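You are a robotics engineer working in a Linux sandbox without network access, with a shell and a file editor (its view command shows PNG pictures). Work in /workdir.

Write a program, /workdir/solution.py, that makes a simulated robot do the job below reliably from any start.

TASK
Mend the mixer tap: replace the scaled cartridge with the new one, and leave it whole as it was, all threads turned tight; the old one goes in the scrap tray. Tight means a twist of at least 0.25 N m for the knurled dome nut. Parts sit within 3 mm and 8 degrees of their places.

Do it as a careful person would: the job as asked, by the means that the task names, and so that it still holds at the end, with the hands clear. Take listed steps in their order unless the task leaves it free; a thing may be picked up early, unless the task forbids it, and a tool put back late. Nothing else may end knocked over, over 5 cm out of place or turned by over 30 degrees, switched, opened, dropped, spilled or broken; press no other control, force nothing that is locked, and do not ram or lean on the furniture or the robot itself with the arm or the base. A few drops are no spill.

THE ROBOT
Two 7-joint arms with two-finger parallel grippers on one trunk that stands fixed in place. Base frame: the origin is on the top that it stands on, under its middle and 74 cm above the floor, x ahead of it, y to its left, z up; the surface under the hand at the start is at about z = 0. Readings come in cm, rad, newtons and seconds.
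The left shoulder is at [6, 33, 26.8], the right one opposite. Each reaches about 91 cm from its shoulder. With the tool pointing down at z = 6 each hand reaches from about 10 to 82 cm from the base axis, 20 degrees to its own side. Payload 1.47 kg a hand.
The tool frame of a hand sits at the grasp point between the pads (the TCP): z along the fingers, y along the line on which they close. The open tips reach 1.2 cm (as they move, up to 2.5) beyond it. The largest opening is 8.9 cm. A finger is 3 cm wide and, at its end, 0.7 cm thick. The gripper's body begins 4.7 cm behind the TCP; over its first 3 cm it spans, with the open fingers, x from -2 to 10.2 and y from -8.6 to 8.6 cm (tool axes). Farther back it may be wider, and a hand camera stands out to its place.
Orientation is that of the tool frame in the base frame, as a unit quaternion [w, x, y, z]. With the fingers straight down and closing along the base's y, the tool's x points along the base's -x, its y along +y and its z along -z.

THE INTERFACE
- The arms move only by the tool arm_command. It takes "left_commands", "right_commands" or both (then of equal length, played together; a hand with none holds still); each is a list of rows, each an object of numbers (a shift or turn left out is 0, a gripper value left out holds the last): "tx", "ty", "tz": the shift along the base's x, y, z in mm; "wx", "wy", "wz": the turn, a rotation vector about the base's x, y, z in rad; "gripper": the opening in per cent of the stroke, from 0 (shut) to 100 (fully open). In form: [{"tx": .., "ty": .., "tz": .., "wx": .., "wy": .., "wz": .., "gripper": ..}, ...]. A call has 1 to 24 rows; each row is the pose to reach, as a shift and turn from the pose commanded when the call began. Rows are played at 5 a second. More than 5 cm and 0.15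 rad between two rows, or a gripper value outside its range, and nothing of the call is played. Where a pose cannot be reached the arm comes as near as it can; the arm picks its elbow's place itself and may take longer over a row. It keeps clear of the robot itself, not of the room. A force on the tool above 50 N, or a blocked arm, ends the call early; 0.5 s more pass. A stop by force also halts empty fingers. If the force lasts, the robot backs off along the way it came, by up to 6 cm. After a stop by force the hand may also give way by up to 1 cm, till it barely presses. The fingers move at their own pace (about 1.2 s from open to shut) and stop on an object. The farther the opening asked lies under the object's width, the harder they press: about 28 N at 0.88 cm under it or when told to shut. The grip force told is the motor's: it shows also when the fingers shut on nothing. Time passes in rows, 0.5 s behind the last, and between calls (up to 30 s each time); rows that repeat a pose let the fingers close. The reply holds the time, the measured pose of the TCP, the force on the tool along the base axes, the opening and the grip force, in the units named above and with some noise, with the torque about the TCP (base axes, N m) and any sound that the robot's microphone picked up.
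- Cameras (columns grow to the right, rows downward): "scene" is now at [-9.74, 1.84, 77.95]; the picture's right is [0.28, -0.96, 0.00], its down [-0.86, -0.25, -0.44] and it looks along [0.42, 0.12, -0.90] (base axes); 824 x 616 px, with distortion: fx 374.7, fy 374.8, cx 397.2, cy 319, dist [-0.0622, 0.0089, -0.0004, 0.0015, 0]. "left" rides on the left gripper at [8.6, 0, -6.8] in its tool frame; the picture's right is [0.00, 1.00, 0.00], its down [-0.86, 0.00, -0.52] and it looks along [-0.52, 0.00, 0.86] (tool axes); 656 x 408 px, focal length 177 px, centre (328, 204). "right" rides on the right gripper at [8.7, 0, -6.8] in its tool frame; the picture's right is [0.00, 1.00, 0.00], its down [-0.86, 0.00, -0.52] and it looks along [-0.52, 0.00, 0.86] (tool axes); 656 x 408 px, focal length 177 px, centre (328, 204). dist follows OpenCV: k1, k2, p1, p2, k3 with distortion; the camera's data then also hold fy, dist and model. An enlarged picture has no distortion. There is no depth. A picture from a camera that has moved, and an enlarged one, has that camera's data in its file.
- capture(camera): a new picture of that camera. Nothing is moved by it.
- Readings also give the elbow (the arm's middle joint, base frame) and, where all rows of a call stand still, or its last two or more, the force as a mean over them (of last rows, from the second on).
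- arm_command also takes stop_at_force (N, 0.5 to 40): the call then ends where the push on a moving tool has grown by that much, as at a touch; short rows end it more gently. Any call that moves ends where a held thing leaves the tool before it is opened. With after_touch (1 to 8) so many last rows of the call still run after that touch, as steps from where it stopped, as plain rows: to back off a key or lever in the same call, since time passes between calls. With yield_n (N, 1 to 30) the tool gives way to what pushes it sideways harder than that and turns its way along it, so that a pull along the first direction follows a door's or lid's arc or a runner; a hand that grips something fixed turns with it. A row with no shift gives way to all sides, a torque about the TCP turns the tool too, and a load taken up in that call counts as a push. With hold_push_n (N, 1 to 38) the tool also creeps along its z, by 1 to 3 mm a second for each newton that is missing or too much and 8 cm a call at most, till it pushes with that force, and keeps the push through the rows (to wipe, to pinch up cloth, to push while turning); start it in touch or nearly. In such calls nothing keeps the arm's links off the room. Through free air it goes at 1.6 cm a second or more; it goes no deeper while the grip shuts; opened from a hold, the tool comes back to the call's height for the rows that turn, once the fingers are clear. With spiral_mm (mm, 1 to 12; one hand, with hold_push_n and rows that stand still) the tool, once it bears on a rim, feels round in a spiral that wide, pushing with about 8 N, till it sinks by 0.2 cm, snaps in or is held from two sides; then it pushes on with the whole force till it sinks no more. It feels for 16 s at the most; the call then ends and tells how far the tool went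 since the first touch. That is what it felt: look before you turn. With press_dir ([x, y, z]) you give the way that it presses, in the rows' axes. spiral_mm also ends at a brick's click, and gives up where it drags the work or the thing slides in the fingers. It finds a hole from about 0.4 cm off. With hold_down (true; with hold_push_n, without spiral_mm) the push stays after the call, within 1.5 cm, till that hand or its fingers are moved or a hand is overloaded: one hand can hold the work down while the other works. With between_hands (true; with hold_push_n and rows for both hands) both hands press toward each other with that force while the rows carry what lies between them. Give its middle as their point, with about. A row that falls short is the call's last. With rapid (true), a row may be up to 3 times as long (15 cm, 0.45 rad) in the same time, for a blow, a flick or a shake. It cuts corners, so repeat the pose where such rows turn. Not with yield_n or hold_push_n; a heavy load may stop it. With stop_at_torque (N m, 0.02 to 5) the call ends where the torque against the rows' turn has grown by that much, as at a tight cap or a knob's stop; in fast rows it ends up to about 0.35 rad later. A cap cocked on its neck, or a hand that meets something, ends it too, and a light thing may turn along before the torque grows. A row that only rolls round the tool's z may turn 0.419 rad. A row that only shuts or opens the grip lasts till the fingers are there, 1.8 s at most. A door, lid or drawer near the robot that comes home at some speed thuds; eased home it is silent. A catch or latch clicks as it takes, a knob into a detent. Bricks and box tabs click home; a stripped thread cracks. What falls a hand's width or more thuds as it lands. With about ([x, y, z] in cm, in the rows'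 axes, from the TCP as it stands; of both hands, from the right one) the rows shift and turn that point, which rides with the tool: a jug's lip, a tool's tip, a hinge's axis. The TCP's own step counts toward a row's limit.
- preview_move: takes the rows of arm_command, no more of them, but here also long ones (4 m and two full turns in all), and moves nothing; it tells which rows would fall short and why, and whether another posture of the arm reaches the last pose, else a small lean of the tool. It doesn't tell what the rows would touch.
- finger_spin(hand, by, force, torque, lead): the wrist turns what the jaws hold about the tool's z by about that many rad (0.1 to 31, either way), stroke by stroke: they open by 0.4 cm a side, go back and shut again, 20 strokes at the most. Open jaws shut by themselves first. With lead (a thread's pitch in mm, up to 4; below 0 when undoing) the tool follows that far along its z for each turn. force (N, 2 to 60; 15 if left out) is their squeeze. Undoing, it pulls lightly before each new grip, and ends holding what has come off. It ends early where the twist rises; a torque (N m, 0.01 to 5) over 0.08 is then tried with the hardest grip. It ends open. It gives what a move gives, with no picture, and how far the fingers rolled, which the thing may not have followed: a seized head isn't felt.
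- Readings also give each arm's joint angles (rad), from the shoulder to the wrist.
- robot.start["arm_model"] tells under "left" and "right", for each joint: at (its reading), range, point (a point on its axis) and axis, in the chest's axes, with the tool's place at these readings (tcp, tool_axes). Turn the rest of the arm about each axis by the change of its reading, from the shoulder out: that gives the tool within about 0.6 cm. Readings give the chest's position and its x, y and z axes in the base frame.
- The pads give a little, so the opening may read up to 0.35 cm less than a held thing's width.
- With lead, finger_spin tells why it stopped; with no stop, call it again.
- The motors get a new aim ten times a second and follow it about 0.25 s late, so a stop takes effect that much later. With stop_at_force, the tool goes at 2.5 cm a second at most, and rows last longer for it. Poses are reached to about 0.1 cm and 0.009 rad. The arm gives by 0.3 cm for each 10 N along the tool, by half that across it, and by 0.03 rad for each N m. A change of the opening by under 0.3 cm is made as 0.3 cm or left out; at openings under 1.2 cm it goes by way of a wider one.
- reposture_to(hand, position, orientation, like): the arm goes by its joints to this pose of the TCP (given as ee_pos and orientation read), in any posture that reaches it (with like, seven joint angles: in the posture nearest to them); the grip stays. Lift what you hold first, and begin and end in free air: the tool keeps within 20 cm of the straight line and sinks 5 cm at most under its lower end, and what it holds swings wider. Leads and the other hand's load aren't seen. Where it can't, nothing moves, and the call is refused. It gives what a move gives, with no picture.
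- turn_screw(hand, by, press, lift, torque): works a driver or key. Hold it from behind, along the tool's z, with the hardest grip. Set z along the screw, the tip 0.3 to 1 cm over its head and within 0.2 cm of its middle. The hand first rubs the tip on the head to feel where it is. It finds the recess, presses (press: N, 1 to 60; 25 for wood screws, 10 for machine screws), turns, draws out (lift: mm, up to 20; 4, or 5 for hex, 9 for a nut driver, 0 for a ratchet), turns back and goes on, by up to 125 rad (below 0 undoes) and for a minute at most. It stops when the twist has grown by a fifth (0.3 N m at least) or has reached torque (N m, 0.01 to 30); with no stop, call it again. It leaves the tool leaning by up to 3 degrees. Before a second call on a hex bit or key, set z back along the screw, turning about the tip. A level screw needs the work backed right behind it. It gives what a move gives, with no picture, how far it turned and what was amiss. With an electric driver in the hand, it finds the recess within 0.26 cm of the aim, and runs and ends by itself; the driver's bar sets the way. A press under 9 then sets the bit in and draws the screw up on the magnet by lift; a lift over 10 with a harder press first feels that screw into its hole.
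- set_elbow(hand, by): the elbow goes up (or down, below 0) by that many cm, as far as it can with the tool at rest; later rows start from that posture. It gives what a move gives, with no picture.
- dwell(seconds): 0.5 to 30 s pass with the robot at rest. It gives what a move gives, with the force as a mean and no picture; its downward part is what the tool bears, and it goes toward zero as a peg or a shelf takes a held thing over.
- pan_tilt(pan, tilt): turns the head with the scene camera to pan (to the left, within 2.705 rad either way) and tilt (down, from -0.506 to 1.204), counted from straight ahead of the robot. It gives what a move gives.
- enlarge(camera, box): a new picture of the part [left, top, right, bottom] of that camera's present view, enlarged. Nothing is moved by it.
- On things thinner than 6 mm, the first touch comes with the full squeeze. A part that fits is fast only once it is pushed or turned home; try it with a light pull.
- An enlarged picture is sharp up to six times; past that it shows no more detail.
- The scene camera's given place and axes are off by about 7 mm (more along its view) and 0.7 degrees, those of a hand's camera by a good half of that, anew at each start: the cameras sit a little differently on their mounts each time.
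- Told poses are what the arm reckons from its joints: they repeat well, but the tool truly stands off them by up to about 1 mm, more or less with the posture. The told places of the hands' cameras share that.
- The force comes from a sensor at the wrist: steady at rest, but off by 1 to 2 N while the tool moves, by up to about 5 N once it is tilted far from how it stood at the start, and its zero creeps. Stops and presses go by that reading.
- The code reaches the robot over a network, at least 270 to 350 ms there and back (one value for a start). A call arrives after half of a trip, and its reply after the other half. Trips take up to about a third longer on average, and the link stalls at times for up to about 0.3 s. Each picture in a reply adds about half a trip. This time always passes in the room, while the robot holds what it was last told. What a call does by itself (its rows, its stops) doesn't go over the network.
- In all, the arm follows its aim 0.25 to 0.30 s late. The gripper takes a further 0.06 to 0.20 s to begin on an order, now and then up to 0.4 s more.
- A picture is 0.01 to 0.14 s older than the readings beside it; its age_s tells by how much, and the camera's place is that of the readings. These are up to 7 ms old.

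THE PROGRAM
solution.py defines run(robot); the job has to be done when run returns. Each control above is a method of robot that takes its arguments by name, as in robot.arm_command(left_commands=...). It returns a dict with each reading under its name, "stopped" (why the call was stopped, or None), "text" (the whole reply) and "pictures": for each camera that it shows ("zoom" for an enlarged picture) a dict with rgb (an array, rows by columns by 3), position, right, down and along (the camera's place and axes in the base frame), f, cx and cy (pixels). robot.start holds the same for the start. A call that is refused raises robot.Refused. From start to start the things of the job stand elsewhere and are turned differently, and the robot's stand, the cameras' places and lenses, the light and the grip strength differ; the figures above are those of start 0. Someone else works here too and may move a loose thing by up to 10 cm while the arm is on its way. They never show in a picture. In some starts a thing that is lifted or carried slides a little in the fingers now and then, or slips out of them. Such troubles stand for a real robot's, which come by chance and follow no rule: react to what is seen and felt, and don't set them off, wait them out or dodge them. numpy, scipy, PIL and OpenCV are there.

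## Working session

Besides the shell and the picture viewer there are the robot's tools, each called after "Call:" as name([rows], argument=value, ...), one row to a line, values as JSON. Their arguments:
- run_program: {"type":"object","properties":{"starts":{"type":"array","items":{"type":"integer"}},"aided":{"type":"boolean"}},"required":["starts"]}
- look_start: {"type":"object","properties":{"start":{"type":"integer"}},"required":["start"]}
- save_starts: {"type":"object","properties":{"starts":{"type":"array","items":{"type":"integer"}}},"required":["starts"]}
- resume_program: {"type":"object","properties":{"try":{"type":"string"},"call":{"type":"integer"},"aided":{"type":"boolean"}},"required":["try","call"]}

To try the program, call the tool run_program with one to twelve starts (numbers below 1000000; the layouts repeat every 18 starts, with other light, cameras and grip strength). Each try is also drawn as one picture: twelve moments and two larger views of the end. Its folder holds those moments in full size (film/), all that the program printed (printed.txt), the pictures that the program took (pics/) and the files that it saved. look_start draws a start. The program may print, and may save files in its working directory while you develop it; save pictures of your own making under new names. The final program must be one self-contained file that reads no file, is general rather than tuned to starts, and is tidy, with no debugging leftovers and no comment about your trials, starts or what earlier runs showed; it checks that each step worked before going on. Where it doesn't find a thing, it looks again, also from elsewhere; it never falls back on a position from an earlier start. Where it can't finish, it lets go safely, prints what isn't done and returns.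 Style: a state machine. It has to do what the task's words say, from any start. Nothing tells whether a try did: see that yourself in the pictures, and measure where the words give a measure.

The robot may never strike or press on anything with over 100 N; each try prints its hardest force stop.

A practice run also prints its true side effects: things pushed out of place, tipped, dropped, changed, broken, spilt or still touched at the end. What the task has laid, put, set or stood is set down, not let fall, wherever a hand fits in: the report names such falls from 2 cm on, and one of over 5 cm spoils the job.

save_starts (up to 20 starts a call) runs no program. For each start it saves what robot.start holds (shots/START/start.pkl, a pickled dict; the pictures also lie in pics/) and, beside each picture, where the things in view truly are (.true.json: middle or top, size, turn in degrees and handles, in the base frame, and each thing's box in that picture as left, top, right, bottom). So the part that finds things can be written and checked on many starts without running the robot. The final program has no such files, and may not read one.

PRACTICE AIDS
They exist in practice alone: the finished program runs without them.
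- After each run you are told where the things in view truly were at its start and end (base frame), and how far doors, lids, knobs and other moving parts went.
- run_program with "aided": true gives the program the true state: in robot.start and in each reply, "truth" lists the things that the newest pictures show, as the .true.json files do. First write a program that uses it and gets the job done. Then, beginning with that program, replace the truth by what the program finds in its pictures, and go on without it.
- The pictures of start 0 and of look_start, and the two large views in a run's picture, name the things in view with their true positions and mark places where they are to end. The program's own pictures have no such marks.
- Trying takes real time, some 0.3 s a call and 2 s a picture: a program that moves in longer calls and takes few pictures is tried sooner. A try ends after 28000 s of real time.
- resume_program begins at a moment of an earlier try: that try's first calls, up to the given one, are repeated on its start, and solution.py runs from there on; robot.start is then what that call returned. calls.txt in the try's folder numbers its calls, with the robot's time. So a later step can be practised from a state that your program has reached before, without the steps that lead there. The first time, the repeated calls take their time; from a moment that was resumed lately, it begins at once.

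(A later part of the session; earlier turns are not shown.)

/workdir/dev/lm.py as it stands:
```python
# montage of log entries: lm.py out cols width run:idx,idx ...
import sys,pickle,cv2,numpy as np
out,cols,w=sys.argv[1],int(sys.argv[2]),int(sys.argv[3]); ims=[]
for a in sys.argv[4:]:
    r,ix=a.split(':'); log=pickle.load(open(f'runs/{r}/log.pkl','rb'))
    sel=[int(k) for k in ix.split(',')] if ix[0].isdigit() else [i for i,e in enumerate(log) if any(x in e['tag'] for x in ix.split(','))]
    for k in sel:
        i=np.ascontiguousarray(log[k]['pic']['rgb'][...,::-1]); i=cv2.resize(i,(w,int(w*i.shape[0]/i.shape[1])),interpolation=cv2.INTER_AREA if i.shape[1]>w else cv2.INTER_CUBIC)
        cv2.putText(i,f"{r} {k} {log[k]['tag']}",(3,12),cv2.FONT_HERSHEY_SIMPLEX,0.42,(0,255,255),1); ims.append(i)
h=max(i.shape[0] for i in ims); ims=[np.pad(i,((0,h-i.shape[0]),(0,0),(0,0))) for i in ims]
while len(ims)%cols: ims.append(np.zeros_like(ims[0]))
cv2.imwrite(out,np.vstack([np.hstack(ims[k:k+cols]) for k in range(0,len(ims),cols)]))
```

Call:
run_program(starts=[0,5,10,12], aided=true)

```text
start 0: the program ran to its end; ended at 26 s after 11 calls; force stops 0; side effects: none; picture: runs/014_start0/film.png
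truly, at the start (base frame, cm): new cartridge middle [13.0, 10.1, 3.3], turned 11.0 degrees; knurled dome nut middle [18.0, 25.0, 10.9], turned 0.0 degrees; tap lever middle [18.0, 21.5, 14.1], turned 0.0 degrees; scrap top [18.9, -10.4, 0.4], turned -65.0 degrees; leaflet middle [39.6, 37.4, 13.3], turned -75.0 degrees; scrap tray middle [18.9, -10.4, 1.5], turned -65.0 degrees
truly, at the end (base frame, cm): new cartridge middle [13.0, 10.1, 3.3], turned 11.0 degrees; knurled dome nut middle [18.0, 25.0, 10.9], turned 0.0 degrees; tap lever middle [18.0, 21.5, 14.1], turned 0.0 degrees; scrap top [18.9, -10.4, 0.4], turned -65.0 degrees; scrap tray middle [18.9, -10.4, 1.5], turned -65.0 degrees
found ['lever', 'nut', 'new', 'tray', 'leaflet'] [ 77.43  79.64  76.42  68.5   87.75 102.52 110.31]
SETBACK Traceback (most recent call last):
  File "solution.py", line 734, in run
    try: j.run()
         ~~~~~^^
  File "solution.py", line 705, in run
    s.go(arm,O,8.9); s.shot('tap plate',arm.side,carry(tap,[0,0,4]),10); s.shot('tap dots',arm.side,carry(tap,[0,-1,15]),3.5)
    ~~~~^^^^^^^^^^^
  File "solution.py", line 589, in go
    raise Setback('no way')
<run_path>.Setback: no way

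start 5: the program ran to its end; ended at 177 s after 97 calls; force stops 0; side effects: none; picture: runs/014_start5/film.png
truly, at the start (base frame, cm): new cartridge middle [29.5, -32.1, 3.3], turned -7.0 degrees; knurled dome nut middle [23.0, -15.0, 10.9], turned 0.0 degrees; tap lever middle [23.0, -18.5, 14.1], turned 0.0 degrees; scrap top [17.2, -47.9, 0.4], turned -92.0 degrees; leaflet middle [50.8, -11.6, 13.3], turned -102.0 degrees; scrap tray middle [17.2, -47.9, 1.5], turned -92.0 degrees
truly, at the end (base frame, cm): 
 dyaw 49 w 5.29  
172.5 STOPPED p=[30.84 -3.94 18.29] yaw=103 w=2.04 F=[-0.5 -0.5  0.1] ['heard: thud', 'stopped in row 13 (right hand): the held thing left the tool; the commanded pose is now the measured']
    inhand stopped nut d(tool) [ -9.07 -10.16   0.  ] tilt None dyaw 142 w 2.04 SLID None
172.5 LOST p=[30.84 -3.94 18.29] yaw=103 w=2.04 F=[-0.5 -0.5  0.1] ['heard: thud', 'stopped in row 13 (right hand): the held thing left the tool; the commanded pose is now the measured']
None
SETBACK ^^^^^^^^^^^^^^^^^^^^^^^^^^
  File "solution.py", line 584, in go
    if s.held: s.inhand('stopped')
               ~~~~~~~~^^^^^^^^^^^
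  File "solution.py", line 643, in inhand
    s.say('LOST'); s.link.call('dwell',seconds=2); s.shot('lost',s.arm.side); s.shot('lost','scene'); print(s.raw.get(TN[n])); raise Setback('lost')
                                                                                                                               ^^^^^^^^^^^^^^^^^^^^^
<run_path>.Setback: lost

start 10: the program ran to its end; ended at 199 s after 116 calls; force stops 0; side effects: none; picture: runs/014_start10/film.png
truly, at the start (base frame, cm): new cartridge middle [11.0, 1.0, 3.3], turned -133.0 degrees; knurled dome nut middle [18.0, 10.0, 10.9], turned 0.0 degrees; tap lever middle [18.0, 6.5, 14.1], turned 0.0 degrees; scrap top [24.3, -12.0, 0.4], turned -140.0 degrees; leaflet middle [51.4, 10.8, 13.3], turned -100.0 degrees; scrap tray middle [24.3, -12.0, 1.5], turned -140.0 degrees
truly, at the end (base frame, cm): new cartridge middle [11.0, 1.0, 3.3], turned -133.0 degrees; knurled dome nut middle [32.1, 4.1, 1.3], turned 64.0 degrees; tap lever middle [34.1, 16.7, 1.7], turned 0.0 degrees; scaled cartridge middle [18.1, 10.0, 12.8], turned 0.0 degrees; scrap top [24.3, -12.0, 0.4], turned -140.0 degrees; scrap tray middle [24.3, -12.0, 1.5], turned -140.0 degrees; leaflet middle [51.4, 10.8, 13.3], turned -100.0 degrees
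d d(tool) [-0.05  0.07  3.21] tilt 1 dyaw 0 w 0.0 SLID {'name': 'scaled cartridge', 'centre': [18.1, 10.0, 12.8], 'size': [4.0, 3.5, 6.5], 'yaw': 0.0, 'tilt': 1, 'foot_top_z': [9.5, 16.1]}
194.7 LOST p=[18.03 10.05 19.66] yaw=90 w=0.0 F=[0.3 0.4 0.6] ['stopped in row 9 (right hand): the held thing left the tool; the commanded pose is now the measured ']
{'name': 'scaled cartridge', 'centre': [18.1, 10.0, 12.8], 'size': [4.0, 3.5, 6.5], 'yaw': 0.0, 'tilt': 1, 'foot_top_z': [9.5, 16.1]}
SETBACK olution.py", line 647, in lift
    a.play(ps); s.say('lifted'); s.inhand('lifted')
                                 ~~~~~~~~^^^^^^^^^^
  File "solution.py", line 643, in inhand
    s.say('LOST'); s.link.call('dwell',seconds=2); s.shot('lost',s.arm.side); s.shot('lost','scene'); print(s.raw.get(TN[n])); raise Setback('lost')
                                                                                                                               ^^^^^^^^^^^^^^^^^^^^^
<run_path>.Setback: lost

start 12: the program ran to its end; ended at 453 s after 213 calls; force stops 0; side effects: none; picture: runs/014_start12/film.png
truly, at the start (base frame, cm): new cartridge middle [27.8, -19.1, 3.3], turned 55.0 degrees; knurled dome nut middle [23.0, -5.0, 10.9], turned 0.0 degrees; tap lever middle [23.0, -8.5, 14.1], turned 0.0 degrees; scrap top [20.8, -38.7, 0.4], turned -105.0 degrees; leaflet middle [49.8, 0.8, 13.3], turned -92.0 degrees; scrap tray middle [20.8, -38.7, 1.5], turned -105.0 degrees
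truly, at the end (base frame, cm): new cartridge middle [23.0, -5.0, 10.9], turned 0.0 degrees; knurled dome nut middle [23.0, -5.0, 10.9], turned 24.0 degrees; tap lever middle [23.2, -8.4, 14.2], turned 3.0 degrees; scaled cartridge middle [20.8, -38.7, 3.7], turned -120.0 degrees; scrap top [20.8, -38.7, 0.4], turned -105.0 degrees; leaflet middle [49.8, 0.8, 13.3], turned -92.0 degrees; scrap tray middle [20.8, -38.7, 1.5], turned -105.0 degrees
   push dz=0.11 xy=[ 0.04 -0.01] F=[-2.2 -3.1 11.7] []
      push dz=0.11 xy=[0.05 0.  ] F=[-4.  -6.  18.4] []
      push dz=0.08 xy=[0.04 0.01] F=[-2.8 -7.4 23.5] []
      push dz=-0.29 xy=[0.06 0.04] F=[-3.2 -3.4 21. ] []
      push dz=-0.30 xy=[0.04 0.05] F=[-2.3 -5.5 25.9] []
      push dz=-0.64 xy=[0.01 0.07] F=[-3.3 -2.2 25.5] []
      push dz=-0.65 xy=[0.02 0.08] F=[-4.7 -5.4 32.3] []
      push dz=-0.65 xy=[0.01 0.08] F=[-2.  -5.3 33.5] []
      push dz=-0.65 xy=[0.01 0.07] F=[-2.1 -5.1 36.6] []
447.1 eased p=[23.01 -4.93 14.51] yaw=90 w=3.8 F=[ 0.  -0.3  1.3] []
    inhand seated lever d(tool) [-0.05  0.04 -0.73] tilt 0 dyaw -1 w 3.8 SLID {'name': 'tap lever', 'centre': [23.0, -8.4, 14.2], 'size': [3.8, 10.7, 3.4], 'yaw': -1.0, 'tilt': 0, 'foot_top_z': [12.5, 16.0]}
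449.4 tug p=[23.   -4.95 14.76] yaw=90 w=3.8 F=[ 0.3  0.1 -0.9] []
    mounted {'name': 'tap lever', 'centre': [23.2, -8.4, 14.2], 'size': [3.8, 10.7, 3.4], 'yaw': 3.0, 'tilt': 1, 'foot_top_z': [12.4, 16.0]}
DONE
```

```bash
cd /workdir; for s in 5 10 12; do echo "=== $s"; grep -v '^$' runs/014_start$s/printed.txt | grep -v 'stroke\|pull p' | cut -c1-220 | tail -60; done
```

```text
=== 5
found ['lever', 'nut', 'new', 'tray', 'leaflet'] [106.07 101.17  89.38  71.5   81.75  86.49  85.56]
56.4 gripped lever p=[ 23.01 -15.05  15.15] yaw=90 w=3.81 F=[ 0.1 -0.1  0. ] []
    inhand gripped lever d(tool) [ 0.   -0.01  0.01] tilt 0 dyaw 0 w 3.81  
59.6 lifted p=[ 22.99 -15.07  19.15] yaw=90 w=3.81 F=[ 0.  -0.2 -1.5] ['heard: pop']
    inhand lifted lever d(tool) [0.12 0.02 0.01] tilt 0 dyaw 0 w 3.81  
    inhand carried lever d(tool) [ 0.03 -0.07 -0.02] tilt 0 dyaw 0 w 3.81  
71.8 down p=[23.03  1.07  2.71] yaw=0 w=3.81 F=[ 0.1 -0.2  0. ] ['stopped in row 6 (right hand): the force on the tool changed by as much as was asked; the commanded ']
    put lever [23.  1.  0.] {'name': 'tap lever', 'centre': [19.6, 1.1, 1.7], 'size': [3.8, 10.7, 3.4], 'yaw': -90.0, 'tilt': 0, 'foot_top_z': [0.0, 3.4]}
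86.6 gripped nut p=[ 22.99 -15.03  12.19] yaw=60 w=5.29 F=[ 0.4 -0.3  0.4] []
    inhand gripped nut d(tool) [ 0.03 -0.01  0.02] tilt 0 dyaw 0 w 5.29  
    inhand undone nut d(tool) [-0.01  0.01 -0.01] tilt 0 dyaw 49 w 5.29  
167.8 lifted p=[ 22.9  -15.02  18.33] yaw=-164 w=5.29 F=[-0.2 -0.6 -1.3] []
    inhand lifted nut d(tool) [-0.    0.02  0.06] tilt 0 dyaw 49 w 5.29  
172.5 STOPPED p=[30.84 -3.94 18.29] yaw=103 w=2.04 F=[-0.5 -0.5  0.1] ['heard: thud', 'stopped in row 13 (right hand): the held thing left the tool; the commanded pose is now the measured']
    inhand stopped nut d(tool) [ -9.07 -10.16   0.  ] tilt None dyaw 142 w 2.04 SLID None
172.5 LOST p=[30.84 -3.94 18.29] yaw=103 w=2.04 F=[-0.5 -0.5  0.1] ['heard: thud', 'stopped in row 13 (right hand): the held thing left the tool; the commanded pose is now the measured']
None
SETBACK ^^^^^^^^^^^^^^^^^^^^^^^^^^
  File "solution.py", line 584, in go
    if s.held: s.inhand('stopped')
               ~~~~~~~~^^^^^^^^^^^
  File "solution.py", line 643, in inhand
    s.say('LOST'); s.link.call('dwell',seconds=2); s.shot('lost',s.arm.side); s.shot('lost','scene'); print(s.raw.get(TN[n])); raise Setback('lost')
                                                                                                                               ^^^^^^^^^^^^^^^^^^^^^
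<run_path>.Setback: lost
=== 10
found ['lever', 'nut', 'new', 'tray', 'leaflet'] [86.62 85.77 79.08 67.   83.26 94.34 98.99]
55.7 gripped lever p=[17.95  9.9  15.16] yaw=90 w=3.81 F=[ 0.1 -0.2  0.4] []
    inhand gripped lever d(tool) [0.05 0.04 0.02] tilt 0 dyaw 0 w 3.81  
58.9 lifted p=[17.99  9.87 19.19] yaw=90 w=3.81 F=[ 0.6 -0.4 -1.2] ['heard: pop']
    inhand lifted lever d(tool) [0.08 0.   0.05] tilt 0 dyaw 0 w 3.81  
    inhand carried lever d(tool) [ 0.05  0.   -0.05] tilt 0 dyaw 0 w 3.81  
68.5 down p=[34.02 20.05  2.73] yaw=90 w=3.81 F=[ 0.8 -0.1  0. ] ['stopped in row 6 (right hand): the force on the tool changed by as much as was asked; the commanded ']
    put lever [34. 20.  0.] {'name': 'tap lever', 'centre': [34.1, 16.7, 1.7], 'size': [3.8, 10.7, 3.4], 'yaw': 0.0, 'tilt': 0, 'foot_top_z': [0.0, 3.4]}
81.5 gripped nut p=[17.95  9.95 12.2 ] yaw=60 w=5.28 F=[ 0.2 -0.5  0.9] []
    inhand gripped nut d(tool) [0.07 0.02 0.03] tilt 0 dyaw 0 w 5.28  
    inhand undone nut d(tool) [ 0.   -0.02 -0.09] tilt 0 dyaw 49 w 5.28  
163.7 lifted p=[18.05  9.95 18.34] yaw=-136 w=5.28 F=[ 0.7 -0.1 -0.9] []
    inhand lifted nut d(tool) [-0.08 -0.   -0.03] tilt 0 dyaw 49 w 5.28  
   preview no 2.13 [24.   24.    6.07] 74 rt: row 9, 10, 11, 12, 13, 14, 15, 16, 17, 18, 19, 20, 21, 22, 23, 24 (row 9: the arm would meet the other arm; short by 0.8 
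    inhand carried nut d(tool) [ 0.02  0.07 -0.03] tilt 0 dyaw 50 w 5.28  
177.9 down p=[31.99  4.05  2.52] yaw=74 w=5.28 F=[ 0.3 -0.3  0.8] ['stopped in row 6 (right hand): the force on the tool changed by as much as was asked; the commanded ']
    put nut [32.  4.  0.] {'name': 'knurled dome nut', 'centre': [32.1, 4.1, 1.3], 'size': [5.2, 5.2, 2.6], 'yaw': 64.0, 'tilt': 0, 'foot_top_z': [0.0, 2.6]}
191.3 gripped old p=[17.99  9.98 14.69] yaw=90 w=0.99 F=[-0.5 -0.3  0.7] []
    inhand gripped old d(tool) [0.04 0.01 0.04] tilt 0 dyaw 0 w 0.99  
194.7 lifted p=[18.03 10.05 19.66] yaw=90 w=0.0 F=[0.3 0.4 0.6] ['stopped in row 9 (right hand): the held thing left the tool; the commanded pose is now the measured ']
    inhand lifted old d(tool) [-0.05  0.07  3.21] tilt 1 dyaw 0 w 0.0 SLID {'name': 'scaled cartridge', 'centre': [18.1, 10.0, 12.8], 'size': [4.0, 3.5, 6.5], 'yaw': 0.0, 'tilt': 1, 'foot_top_z': [9.5, 16.1]}
194.7 LOST p=[18.03 10.05 19.66] yaw=90 w=0.0 F=[0.3 0.4 0.6] ['stopped in row 9 (right hand): the held thing left the tool; the commanded pose is now the measured ']
{'name': 'scaled cartridge', 'centre': [18.1, 10.0, 12.8], 'size': [4.0, 3.5, 6.5], 'yaw': 0.0, 'tilt': 1, 'foot_top_z': [9.5, 16.1]}
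SETBACK olution.py", line 647, in lift
    a.play(ps); s.say('lifted'); s.inhand('lifted')
                                 ~~~~~~~~^^^^^^^^^^
  File "solution.py", line 643, in inhand
    s.say('LOST'); s.link.call('dwell',seconds=2); s.shot('lost',s.arm.side); s.shot('lost','scene'); print(s.raw.get(TN[n])); raise Setback('lost')
                                                                                                                               ^^^^^^^^^^^^^^^^^^^^^
<run_path>.Setback: lost
=== 12
200.0 gripped old p=[23.03 -4.37 14.88] yaw=90 w=1.0 F=[1.2 0.3 0.9] []
    inhand gripped old d(tool) [-0.01 -0.04  0.03] tilt 0 dyaw 0 w 1.0  
203.2 lifted p=[23.01 -4.39 19.87] yaw=90 w=1.0 F=[ 0.1  0.  -0.5] []
    inhand lifted old d(tool) [ 0.03 -0.01  0.  ] tilt 0 dyaw 0 w 1.0  
    inhand carried old d(tool) [ 0.    0.04 -0.03] tilt 0 dyaw 0 w 1.0  
215.1 down p=[ 21.41 -39.02   7.57] yaw=-30 w=1.0 F=[0.5 0.2 0.6] ['stopped in row 5 (right hand): the force on the tool changed by as much as was asked; the commanded ']
    put old [ 20.8 -38.7   0.4] {'name': 'scaled cartridge', 'centre': [20.8, -38.7, 3.7], 'size': [4.0, 3.5, 6.5], 'yaw': -120.0, 'tilt': 0, 'foot_top_z': [0.4, 6.9]}
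    tray now {'name': 'scrap tray', 'centre': [20.8, -38.7, 1.5], 'size': [13.0, 11.0, 3.0], 'yaw': -105.0, 'tilt': 0, 'foot_top_z': [0.0, 3.0]}
233.0 gripped new p=[ 27.81 -19.1    6.98] yaw=145 w=1.0 F=[0.4 0.4 0.3] []
    inhand gripped new d(tool) [-0.   -0.03  0.03] tilt 0 dyaw 0 w 1.0  
234.9 lifted p=[ 27.76 -19.12   9.91] yaw=145 w=1.0 F=[ 0.4  0.2 -0.4] []
    inhand lifted new d(tool) [-0.03  0.01 -0.04] tilt 0 dyaw 0 w 1.0  
    inhand over new d(tool) [ 0.01 -0.01 -0.02] tilt 0 dyaw 0 w 1.0  
245.4 touch dz=1.96 p=[23.   -4.96 16.61] yaw=90 w=1.0 F=[ 1.   1.6 -1.3] ['stopped in row 10 (right hand): the force on the tool changed by as much as was asked; the commanded']
      push dz=1.96 xy=[0.01 0.05] F=[-0.8 -1.5  4.8] []
      push dz=1.91 xy=[0.03 0.08] F=[-1.6 -2.4 10.3] []
      push dz=1.68 xy=[0.05 0.04] F=[-2.1 -3.3 11.7] []
      push dz=1.50 xy=[0.06 0.04] F=[-0.4 -3.3 13. ] []
      push dz=1.47 xy=[0.08 0.04] F=[-3.5 -5.3 19.6] []
      push dz=1.39 xy=[0.03 0.05] F=[-1.3 -3.9 18.7] []
      push dz=1.06 xy=[0.06 0.04] F=[-3.  -3.7 19.4] []
      push dz=0.87 xy=[0.01 0.03] F=[-0.7 -2.4 18.4] []
      push dz=0.58 xy=[0.03 0.04] F=[-0.4 -1.9 18.3] []
      push dz=0.36 xy=[0.05 0.02] F=[-1.4 -1.3 18.4] []
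      push dz=0.03 xy=[0.03 0.03] F=[-0.4 -2.2 18.4] []
      push dz=0.02 xy=[0.03 0.03] F=[-2.7 -0.9 22.1] []
      push dz=0.02 xy=[0.04 0.04] F=[-1.6 -4.1 26.5] []
266.5 eased p=[23.03 -4.98 14.67] yaw=90 w=1.0 F=[ 0.7  1.  -2.4] []
    inhand seated new d(tool) [-0.09 -0.08  0.02] tilt 0 dyaw 0 w 1.0  
    mounted {'name': 'new cartridge', 'centre': [23.0, -5.0, 11.0], 'size': [4.0, 3.5, 6.5], 'yaw': 0.0, 'tilt': 0, 'foot_top_z': [7.7, 14.2]}
281.7 gripped nut p=[31.01 18.99  2.53] yaw=78 w=5.28 F=[0.5 0.3 0.3] []
    inhand gripped nut d(tool) [ 0.1  -0.03 -0.03] tilt 0 dyaw 0 w 5.28  
283.6 lifted p=[30.97 18.89  5.54] yaw=78 w=5.28 F=[ 0.4  0.1 -1.1] []
    inhand lifted nut d(tool) [ 0.09 -0.09 -0.02] tilt 0 dyaw 0 w 5.28  
    inhand over nut d(tool) [0.01 0.02 0.04] tilt 0 dyaw 1 w 5.28  
292.9 touch dz=0.56 p=[22.99 -5.07 12.73] yaw=60 w=5.28 F=[ 0.  -0.5  1.1] ['stopped in row 15 (right hand): the force on the tool changed by as much as was asked; the commanded']
       {'name': 'knurled dome nut', 'centre': [23.0, -5.0, 11.1], 'size': [5.2, 5.2, 2.6], 'yaw': 11.0, 'tilt': 0, 'foot_top_z': [9.8, 12.4]}
       {'name': 'knurled dome nut', 'centre': [23.0, -5.0, 10.9], 'size': [5.2, 5.2, 2.6], 'yaw': 24.0, 'tilt': 0, 'foot_top_z': [9.6, 12.2]}
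    mounted {'name': 'knurled dome nut', 'centre': [23.0, -5.0, 10.9], 'size': [5.2, 5.2, 2.6], 'yaw': 24.0, 'tilt': 0, 'foot_top_z': [9.6, 12.2]}
416.7 gripped lever p=[23.04 10.98  2.75] yaw=0 w=3.8 F=[0.3 0.  0.8] []
    inhand gripped lever d(tool) [ 0.02 -0.02  0.01] tilt 0 dyaw 0 w 3.8  
418.6 lifted p=[23.04 10.99  5.7 ] yaw=0 w=3.8 F=[ 0.4 -0.1 -0.7] []
    inhand lifted lever d(tool) [ 0.02 -0.11 -0.04] tilt 0 dyaw 0 w 3.8  
    inhand over lever d(tool) [0.01 0.01 0.04] tilt 0 dyaw -1 w 3.8  
430.6 touch dz=0.13 p=[23.02 -5.01 15.27] yaw=90 w=3.8 F=[ 0.1 -0.6  0.9] ['stopped in row 11 (right hand): the force on the tool changed by as much as was asked; the commanded']
      push dz=0.12 xy=[0.04 0.  ] F=[-1.7 -3.4  8.2] []
      push dz=0.11 xy=[ 0.04 -0.01] F=[-2.2 -3.1 11.7] []
      push dz=0.11 xy=[0.05 0.  ] F=[-4.  -6.  18.4] []
      push dz=0.08 xy=[0.04 0.01] F=[-2.8 -7.4 23.5] []
      push dz=-0.29 xy=[0.06 0.04] F=[-3.2 -3.4 21. ] []
      push dz=-0.30 xy=[0.04 0.05] F=[-2.3 -5.5 25.9] []
      push dz=-0.64 xy=[0.01 0.07] F=[-3.3 -2.2 25.5] []
      push dz=-0.65 xy=[0.02 0.08] F=[-4.7 -5.4 32.3] []
      push dz=-0.65 xy=[0.01 0.08] F=[-2.  -5.3 33.5] []
      push dz=-0.65 xy=[0.01 0.07] F=[-2.1 -5.1 36.6] []
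447.1 eased p=[23.01 -4.93 14.51] yaw=90 w=3.8 F=[ 0.  -0.3  1.3] []
    inhand seated lever d(tool) [-0.05  0.04 -0.73] tilt 0 dyaw -1 w 3.8 SLID {'name': 'tap lever', 'centre': [23.0, -8.4, 14.2], 'size': [3.8, 10.7, 3.4], 'yaw': -1.0, 'tilt': 0, 'foot_top_z': [12.5, 16.0]}
449.4 tug p=[23.   -4.95 14.76] yaw=90 w=3.8 F=[ 0.3  0.1 -0.9] []
    mounted {'name': 'tap lever', 'centre': [23.2, -8.4, 14.2], 'size': [3.8, 10.7, 3.4], 'yaw': 3.0, 'tilt': 1, 'foot_top_z': [12.4, 16.0]}
DONE
```

View /workdir/runs/014_start5/film.png

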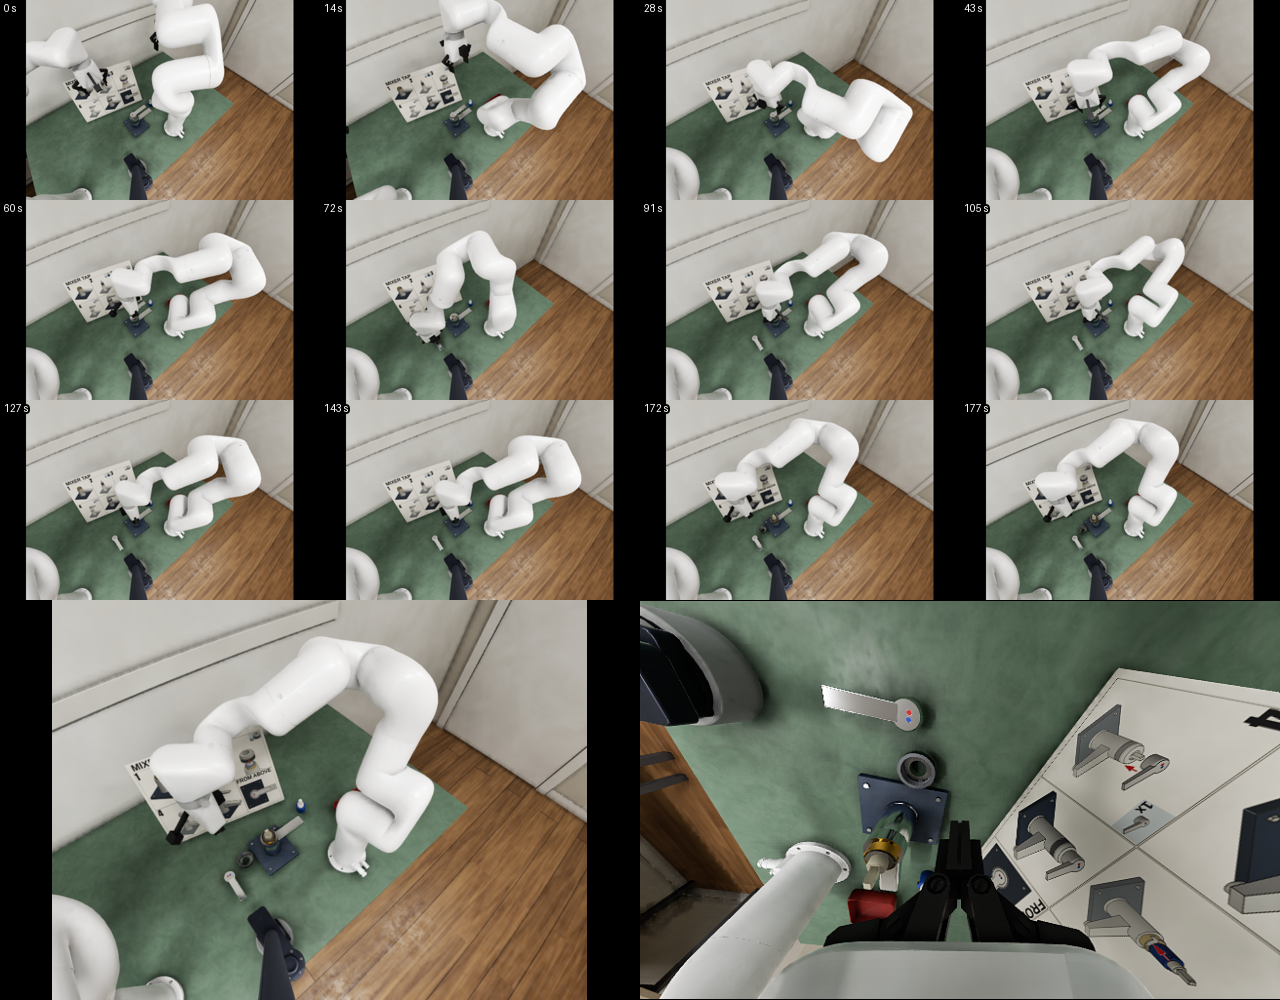

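```bash
cd /workdir
tail -5 runs/014_start12/calls.txt
cat > solution.py <<'E'
import numpy as np
def run(robot):
    def say(t,r): print(t,r['t'],r['right_ee_pos'],r['right_ft_force'],r['right_grip_width'],[x for x in r['text'].split('\n') if 'heard' in x or 'stopped' in x])
    def truth():
        r=robot.enlarge(camera='right',box=[228,140,428,265]); print('   ',[t for t in r['truth'] if t['name']=='tap lever'])
    say('start',robot.start); print(list(robot.start))
    r=robot.arm_command(right_commands=[{'gripper':0}]); say('shut',r)
    r=robot.arm_command(right_commands=[{'tz':-3.0*(i+1)} for i in range(14)],stop_at_force=3); say('touch',r); truth()
    for i in range(14):
        r=robot.arm_command(right_commands=[{'tz':-1.0}]*3); say('push',r)
        if 'click' in r['text'] or r['right_ft_force'][2]>38: break
    truth()
    r=robot.arm_command(right_commands=[{'tz':20.0},{'tz':30.0,'gripper':63},{'tz':30.0}]); say('up',r); truth()
    dz=(15.1-r['right_ee_pos'][2])*10
    r=robot.arm_command(right_commands=[{'tz':dz*(i+1)/6} for i in range(6)]); say('down',r)
    r=robot.arm_command(right_commands=[{'gripper':0}]); say('shut',r)
    for i in range(10):
        r=robot.arm_command(right_commands=[{'tz':1.0}]*3); say('pull',r)
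    truth()
E
```

```text
209 447.5 s enlarge
210 449.4 s arm_command
211 450.9 s arm_command
212 452.2 s arm_command
213 452.6 s enlarge
```

Call:
resume_program(try="runs/014_start12", call=213, aided=true)

```text
start 12: the program ran to its end; ended at 503 s after 33 calls; force stops 0; side effects: mx lever is still touched; picture: runs/015_start12/film.png
truly, at the start (base frame, cm): new cartridge middle [27.8, -19.1, 3.3], turned 55.0 degrees; knurled dome nut middle [23.0, -5.0, 10.9], turned 0.0 degrees; tap lever middle [23.0, -8.5, 14.1], turned 0.0 degrees; scrap top [20.8, -38.7, 0.4], turned -105.0 degrees; leaflet middle [49.8, 0.8, 13.3], turned -92.0 degrees; scrap tray middle [20.8, -38.7, 1.5], turned -105.0 degrees
truly, at the end (base frame, cm): new cartridge middle [23.0, -5.0, 10.9], turned 0.0 degrees; knurled dome nut middle [23.0, -5.0, 10.9], turned 24.0 degrees; tap lever middle [23.2, -8.4, 15.2], turned 4.0 degrees; scaled cartridge middle [20.8, -38.7, 3.7], turned -120.0 degrees; scrap top [20.8, -38.7, 0.4], turned -105.0 degrees; leaflet middle [49.8, 0.8, 13.3], turned -92.0 degrees; scrap tray middle [20.8, -38.7, 1.5], turned -105.0 degrees
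d pan, tilt', '4.54 times; it has an f, cx and cy of its own', 'truth', 'pictures', 'arm_model']
shut 454.7 [23.01, -4.89, 20.26] [0.4, -0.1, 0.3] 0.0 []
touch 457.8 [23.02, -4.88, 17.71] [0.4, -0.2, 0.6] 0.0 ["stopped in row 11 (right hand): the force on the tool changed by as much as was asked; the commanded pose now lies on the row's line, as far along as the tool got"]
    [{'name': 'tap lever', 'centre': [23.2, -8.4, 14.2], 'size': [3.8, 10.7, 3.4], 'yaw': 4.0, 'tilt': 0, 'foot_top_z': [12.5, 16.0]}]
push 459.8 [23.04, -4.86, 17.7] [0.2, -0.5, 3.0] 0.0 []
push 461.3 [23.03, -4.88, 17.69] [0.4, 0.0, 4.4] 0.0 []
push 462.8 [23.05, -4.85, 17.69] [-0.9, -2.0, 7.1] 0.0 []
push 464.3 [23.05, -4.87, 17.68] [-0.8, -1.7, 8.6] 0.0 []
push 465.8 [23.05, -4.86, 17.67] [-1.3, -2.6, 10.9] 0.0 []
push 467.3 [23.06, -4.87, 17.66] [-1.7, -3.4, 12.7] 0.0 []
push 468.8 [23.05, -4.87, 17.65] [-2.2, -5.0, 15.2] 0.0 []
push 470.4 [23.03, -4.87, 17.64] [-1.0, -5.8, 17.1] 0.0 []
push 471.9 [23.03, -4.87, 17.64] [-1.3, -6.0, 17.1] 0.0 []
push 473.4 [23.05, -4.86, 17.63] [-2.0, -7.2, 19.7] 0.0 []
push 474.9 [23.05, -4.86, 17.62] [-1.9, -8.0, 21.4] 0.0 []
push 476.5 [23.06, -4.85, 17.62] [-2.3, -8.9, 23.5] 0.0 []
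push 477.9 [23.08, -4.85, 17.61] [-2.8, -9.9, 25.7] 0.0 []
push 479.5 [23.07, -4.88, 17.53] [-4.2, -10.7, 27.7] 0.0 ['heard: snap']
    [{'name': 'tap lever', 'centre': [23.2, -8.4, 14.1], 'size': [3.8, 10.7, 3.4], 'yaw': 4.0, 'tilt': 1, 'foot_top_z': [12.3, 15.9]}]
up 482.1 [22.98, -4.93, 19.27] [0.4, -0.1, 0.4] 5.55 []
    [{'name': 'tap lever', 'centre': [23.2, -8.4, 14.1], 'size': [3.8, 10.7, 3.4], 'yaw': 4.0, 'tilt': 1, 'foot_top_z': [12.3, 15.9]}]
down 484.8 [23.0, -4.91, 15.09] [0.2, 0.0, 0.5] 5.55 []
shut 486.5 [23.02, -4.92, 15.12] [0.5, 0.0, 0.8] 3.8 []
pull 488.8 [23.02, -4.92, 15.12] [1.2, 1.6, -2.2] 3.8 []
pull 490.3 [23.02, -4.92, 15.12] [1.7, 2.4, -5.0] 3.8 []
pull 491.8 [23.02, -4.92, 15.12] [2.3, 3.6, -7.3] 3.8 []
pull 493.3 [23.02, -4.92, 15.13] [3.2, 4.8, -9.7] 3.8 []
pull 494.9 [23.04, -4.92, 15.69] [0.4, 0.0, -0.9] 3.8 ['heard: pop']
pull 496.4 [23.04, -4.93, 15.73] [0.4, 0.0, -0.9] 3.8 []
pull 497.9 [23.02, -4.91, 15.9] [0.4, -0.1, -1.0] 3.8 []
pull 499.4 [23.03, -4.91, 15.95] [0.3, -0.2, -0.9] 3.8 []
pull 500.9 [23.02, -4.9, 16.04] [0.5, -0.2, -0.9] 3.8 []
pull 502.4 [23.02, -4.93, 16.21] [0.4, -0.1, -1.0] 3.8 []
    [{'name': 'tap lever', 'centre': [23.2, -8.4, 15.2], 'size': [3.8, 10.7, 3.4], 'yaw': 4.0, 'tilt': 0, 'foot_top_z': [13.5, 17.0]}]
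```

```bash
cd /workdir
cat src/a_geom.py src/b_arm.py src/c_parts.py src/d_vision.py src/e_plan.py dev/job0.py > solution.py
python3 - <<'E'
import pickle
for r in ('014_start5','014_start10','014_start12'):
    log=pickle.load(open(f'runs/{r}/log.pkl','rb'))
    print(r,[(i,e['tag']) for i,e in enumerate(log)])
E
python3 dev/lm.py dev/m.png 3 656 014_start12:plate,dots 014_start5:lost 014_start10:lost 014_start5:3,4
```

```text
014_start5 [(0, 'survey'), (1, 'survey'), (2, 'survey'), (3, 'tap plate'), (4, 'tap dots'), (5, 'tap plate'), (6, 'tap dots'), (7, 'tap plate'), (8, 'tap dots'), (9, 'wide lever'), (10, 'hover lever'), (11, 'gripped lever'), (12, 'lifted lever'), (13, 'carried lever'), (14, 'wide carried lever'), (15, 'put lever'), (16, 'wide nut'), (17, 'hover nut'), (18, 'gripped nut'), (19, 'undone nut'), (20, 'lifted nut'), (21, 'stopped nut'), (22, 'lost'), (23, 'lost')]
014_start10 [(0, 'survey'), (1, 'survey'), (2, 'survey'), (3, 'tap plate'), (4, 'tap dots'), (5, 'tap plate'), (6, 'tap dots'), (7, 'tap plate'), (8, 'tap dots'), (9, 'wide lever'), (10, 'hover lever'), (11, 'gripped lever'), (12, 'lifted lever'), (13, 'carried lever'), (14, 'wide carried lever'), (15, 'put lever'), (16, 'wide nut'), (17, 'hover nut'), (18, 'gripped nut'), (19, 'undone nut'), (20, 'lifted nut'), (21, 'carried nut'), (22, 'wide carried nut'), (23, 'put nut'), (24, 'wide old'), (25, 'hover old'), (26, 'gripped old'), (27, 'lifted old'), (28, 'lost'), (29, 'lost')]
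014_start12 [(0, 'survey'), (1, 'survey'), (2, 'survey'), (3, 'tap plate'), (4, 'tap dots'), (5, 'tap plate'), (6, 'tap dots'), (7, 'tap plate'), (8, 'tap dots'), (9, 'wide lever'), (10, 'hover lever'), (11, 'gripped lever'), (12, 'lifted lever'), (13, 'carried lever'), (14, 'wide carried lever'), (15, 'put lever'), (16, 'wide nut'), (17, 'hover nut'), (18, 'gripped nut'), (19, 'undone nut'), (20, 'lifted nut'), (21, 'carried nut'), (22, 'wide carried nut'), (23, 'put nut'), (24, 'wide old'), (25, 'hover old'), (26, 'gripped old'), (27, 'lifted old'), (28, 'carried old'), (29, 'wide carried old'), (30, 'put old'), (31, 'wide new'), (32, 'hover new'), (33, 'gripped new'), (34, 'lifted new'), (35, 'over new'), (36, 'seated new'), (37, 'mounted new'), (38, 'wide nut'), (39, 'hover nut'), (40, 'gripped nut'), (41, 'lifted nut'), (42, 'over nut'), (43, 'spun'), (44, 'spun'), (45, 'mounted nut'), (46, 'wide lever'), (47, 'hover lever'), (48, 'gripped lever'), (49, 'lifted lever'), (50, 'over lever'), (51, 'seated lever'), (52, 'mounted lever')]
```

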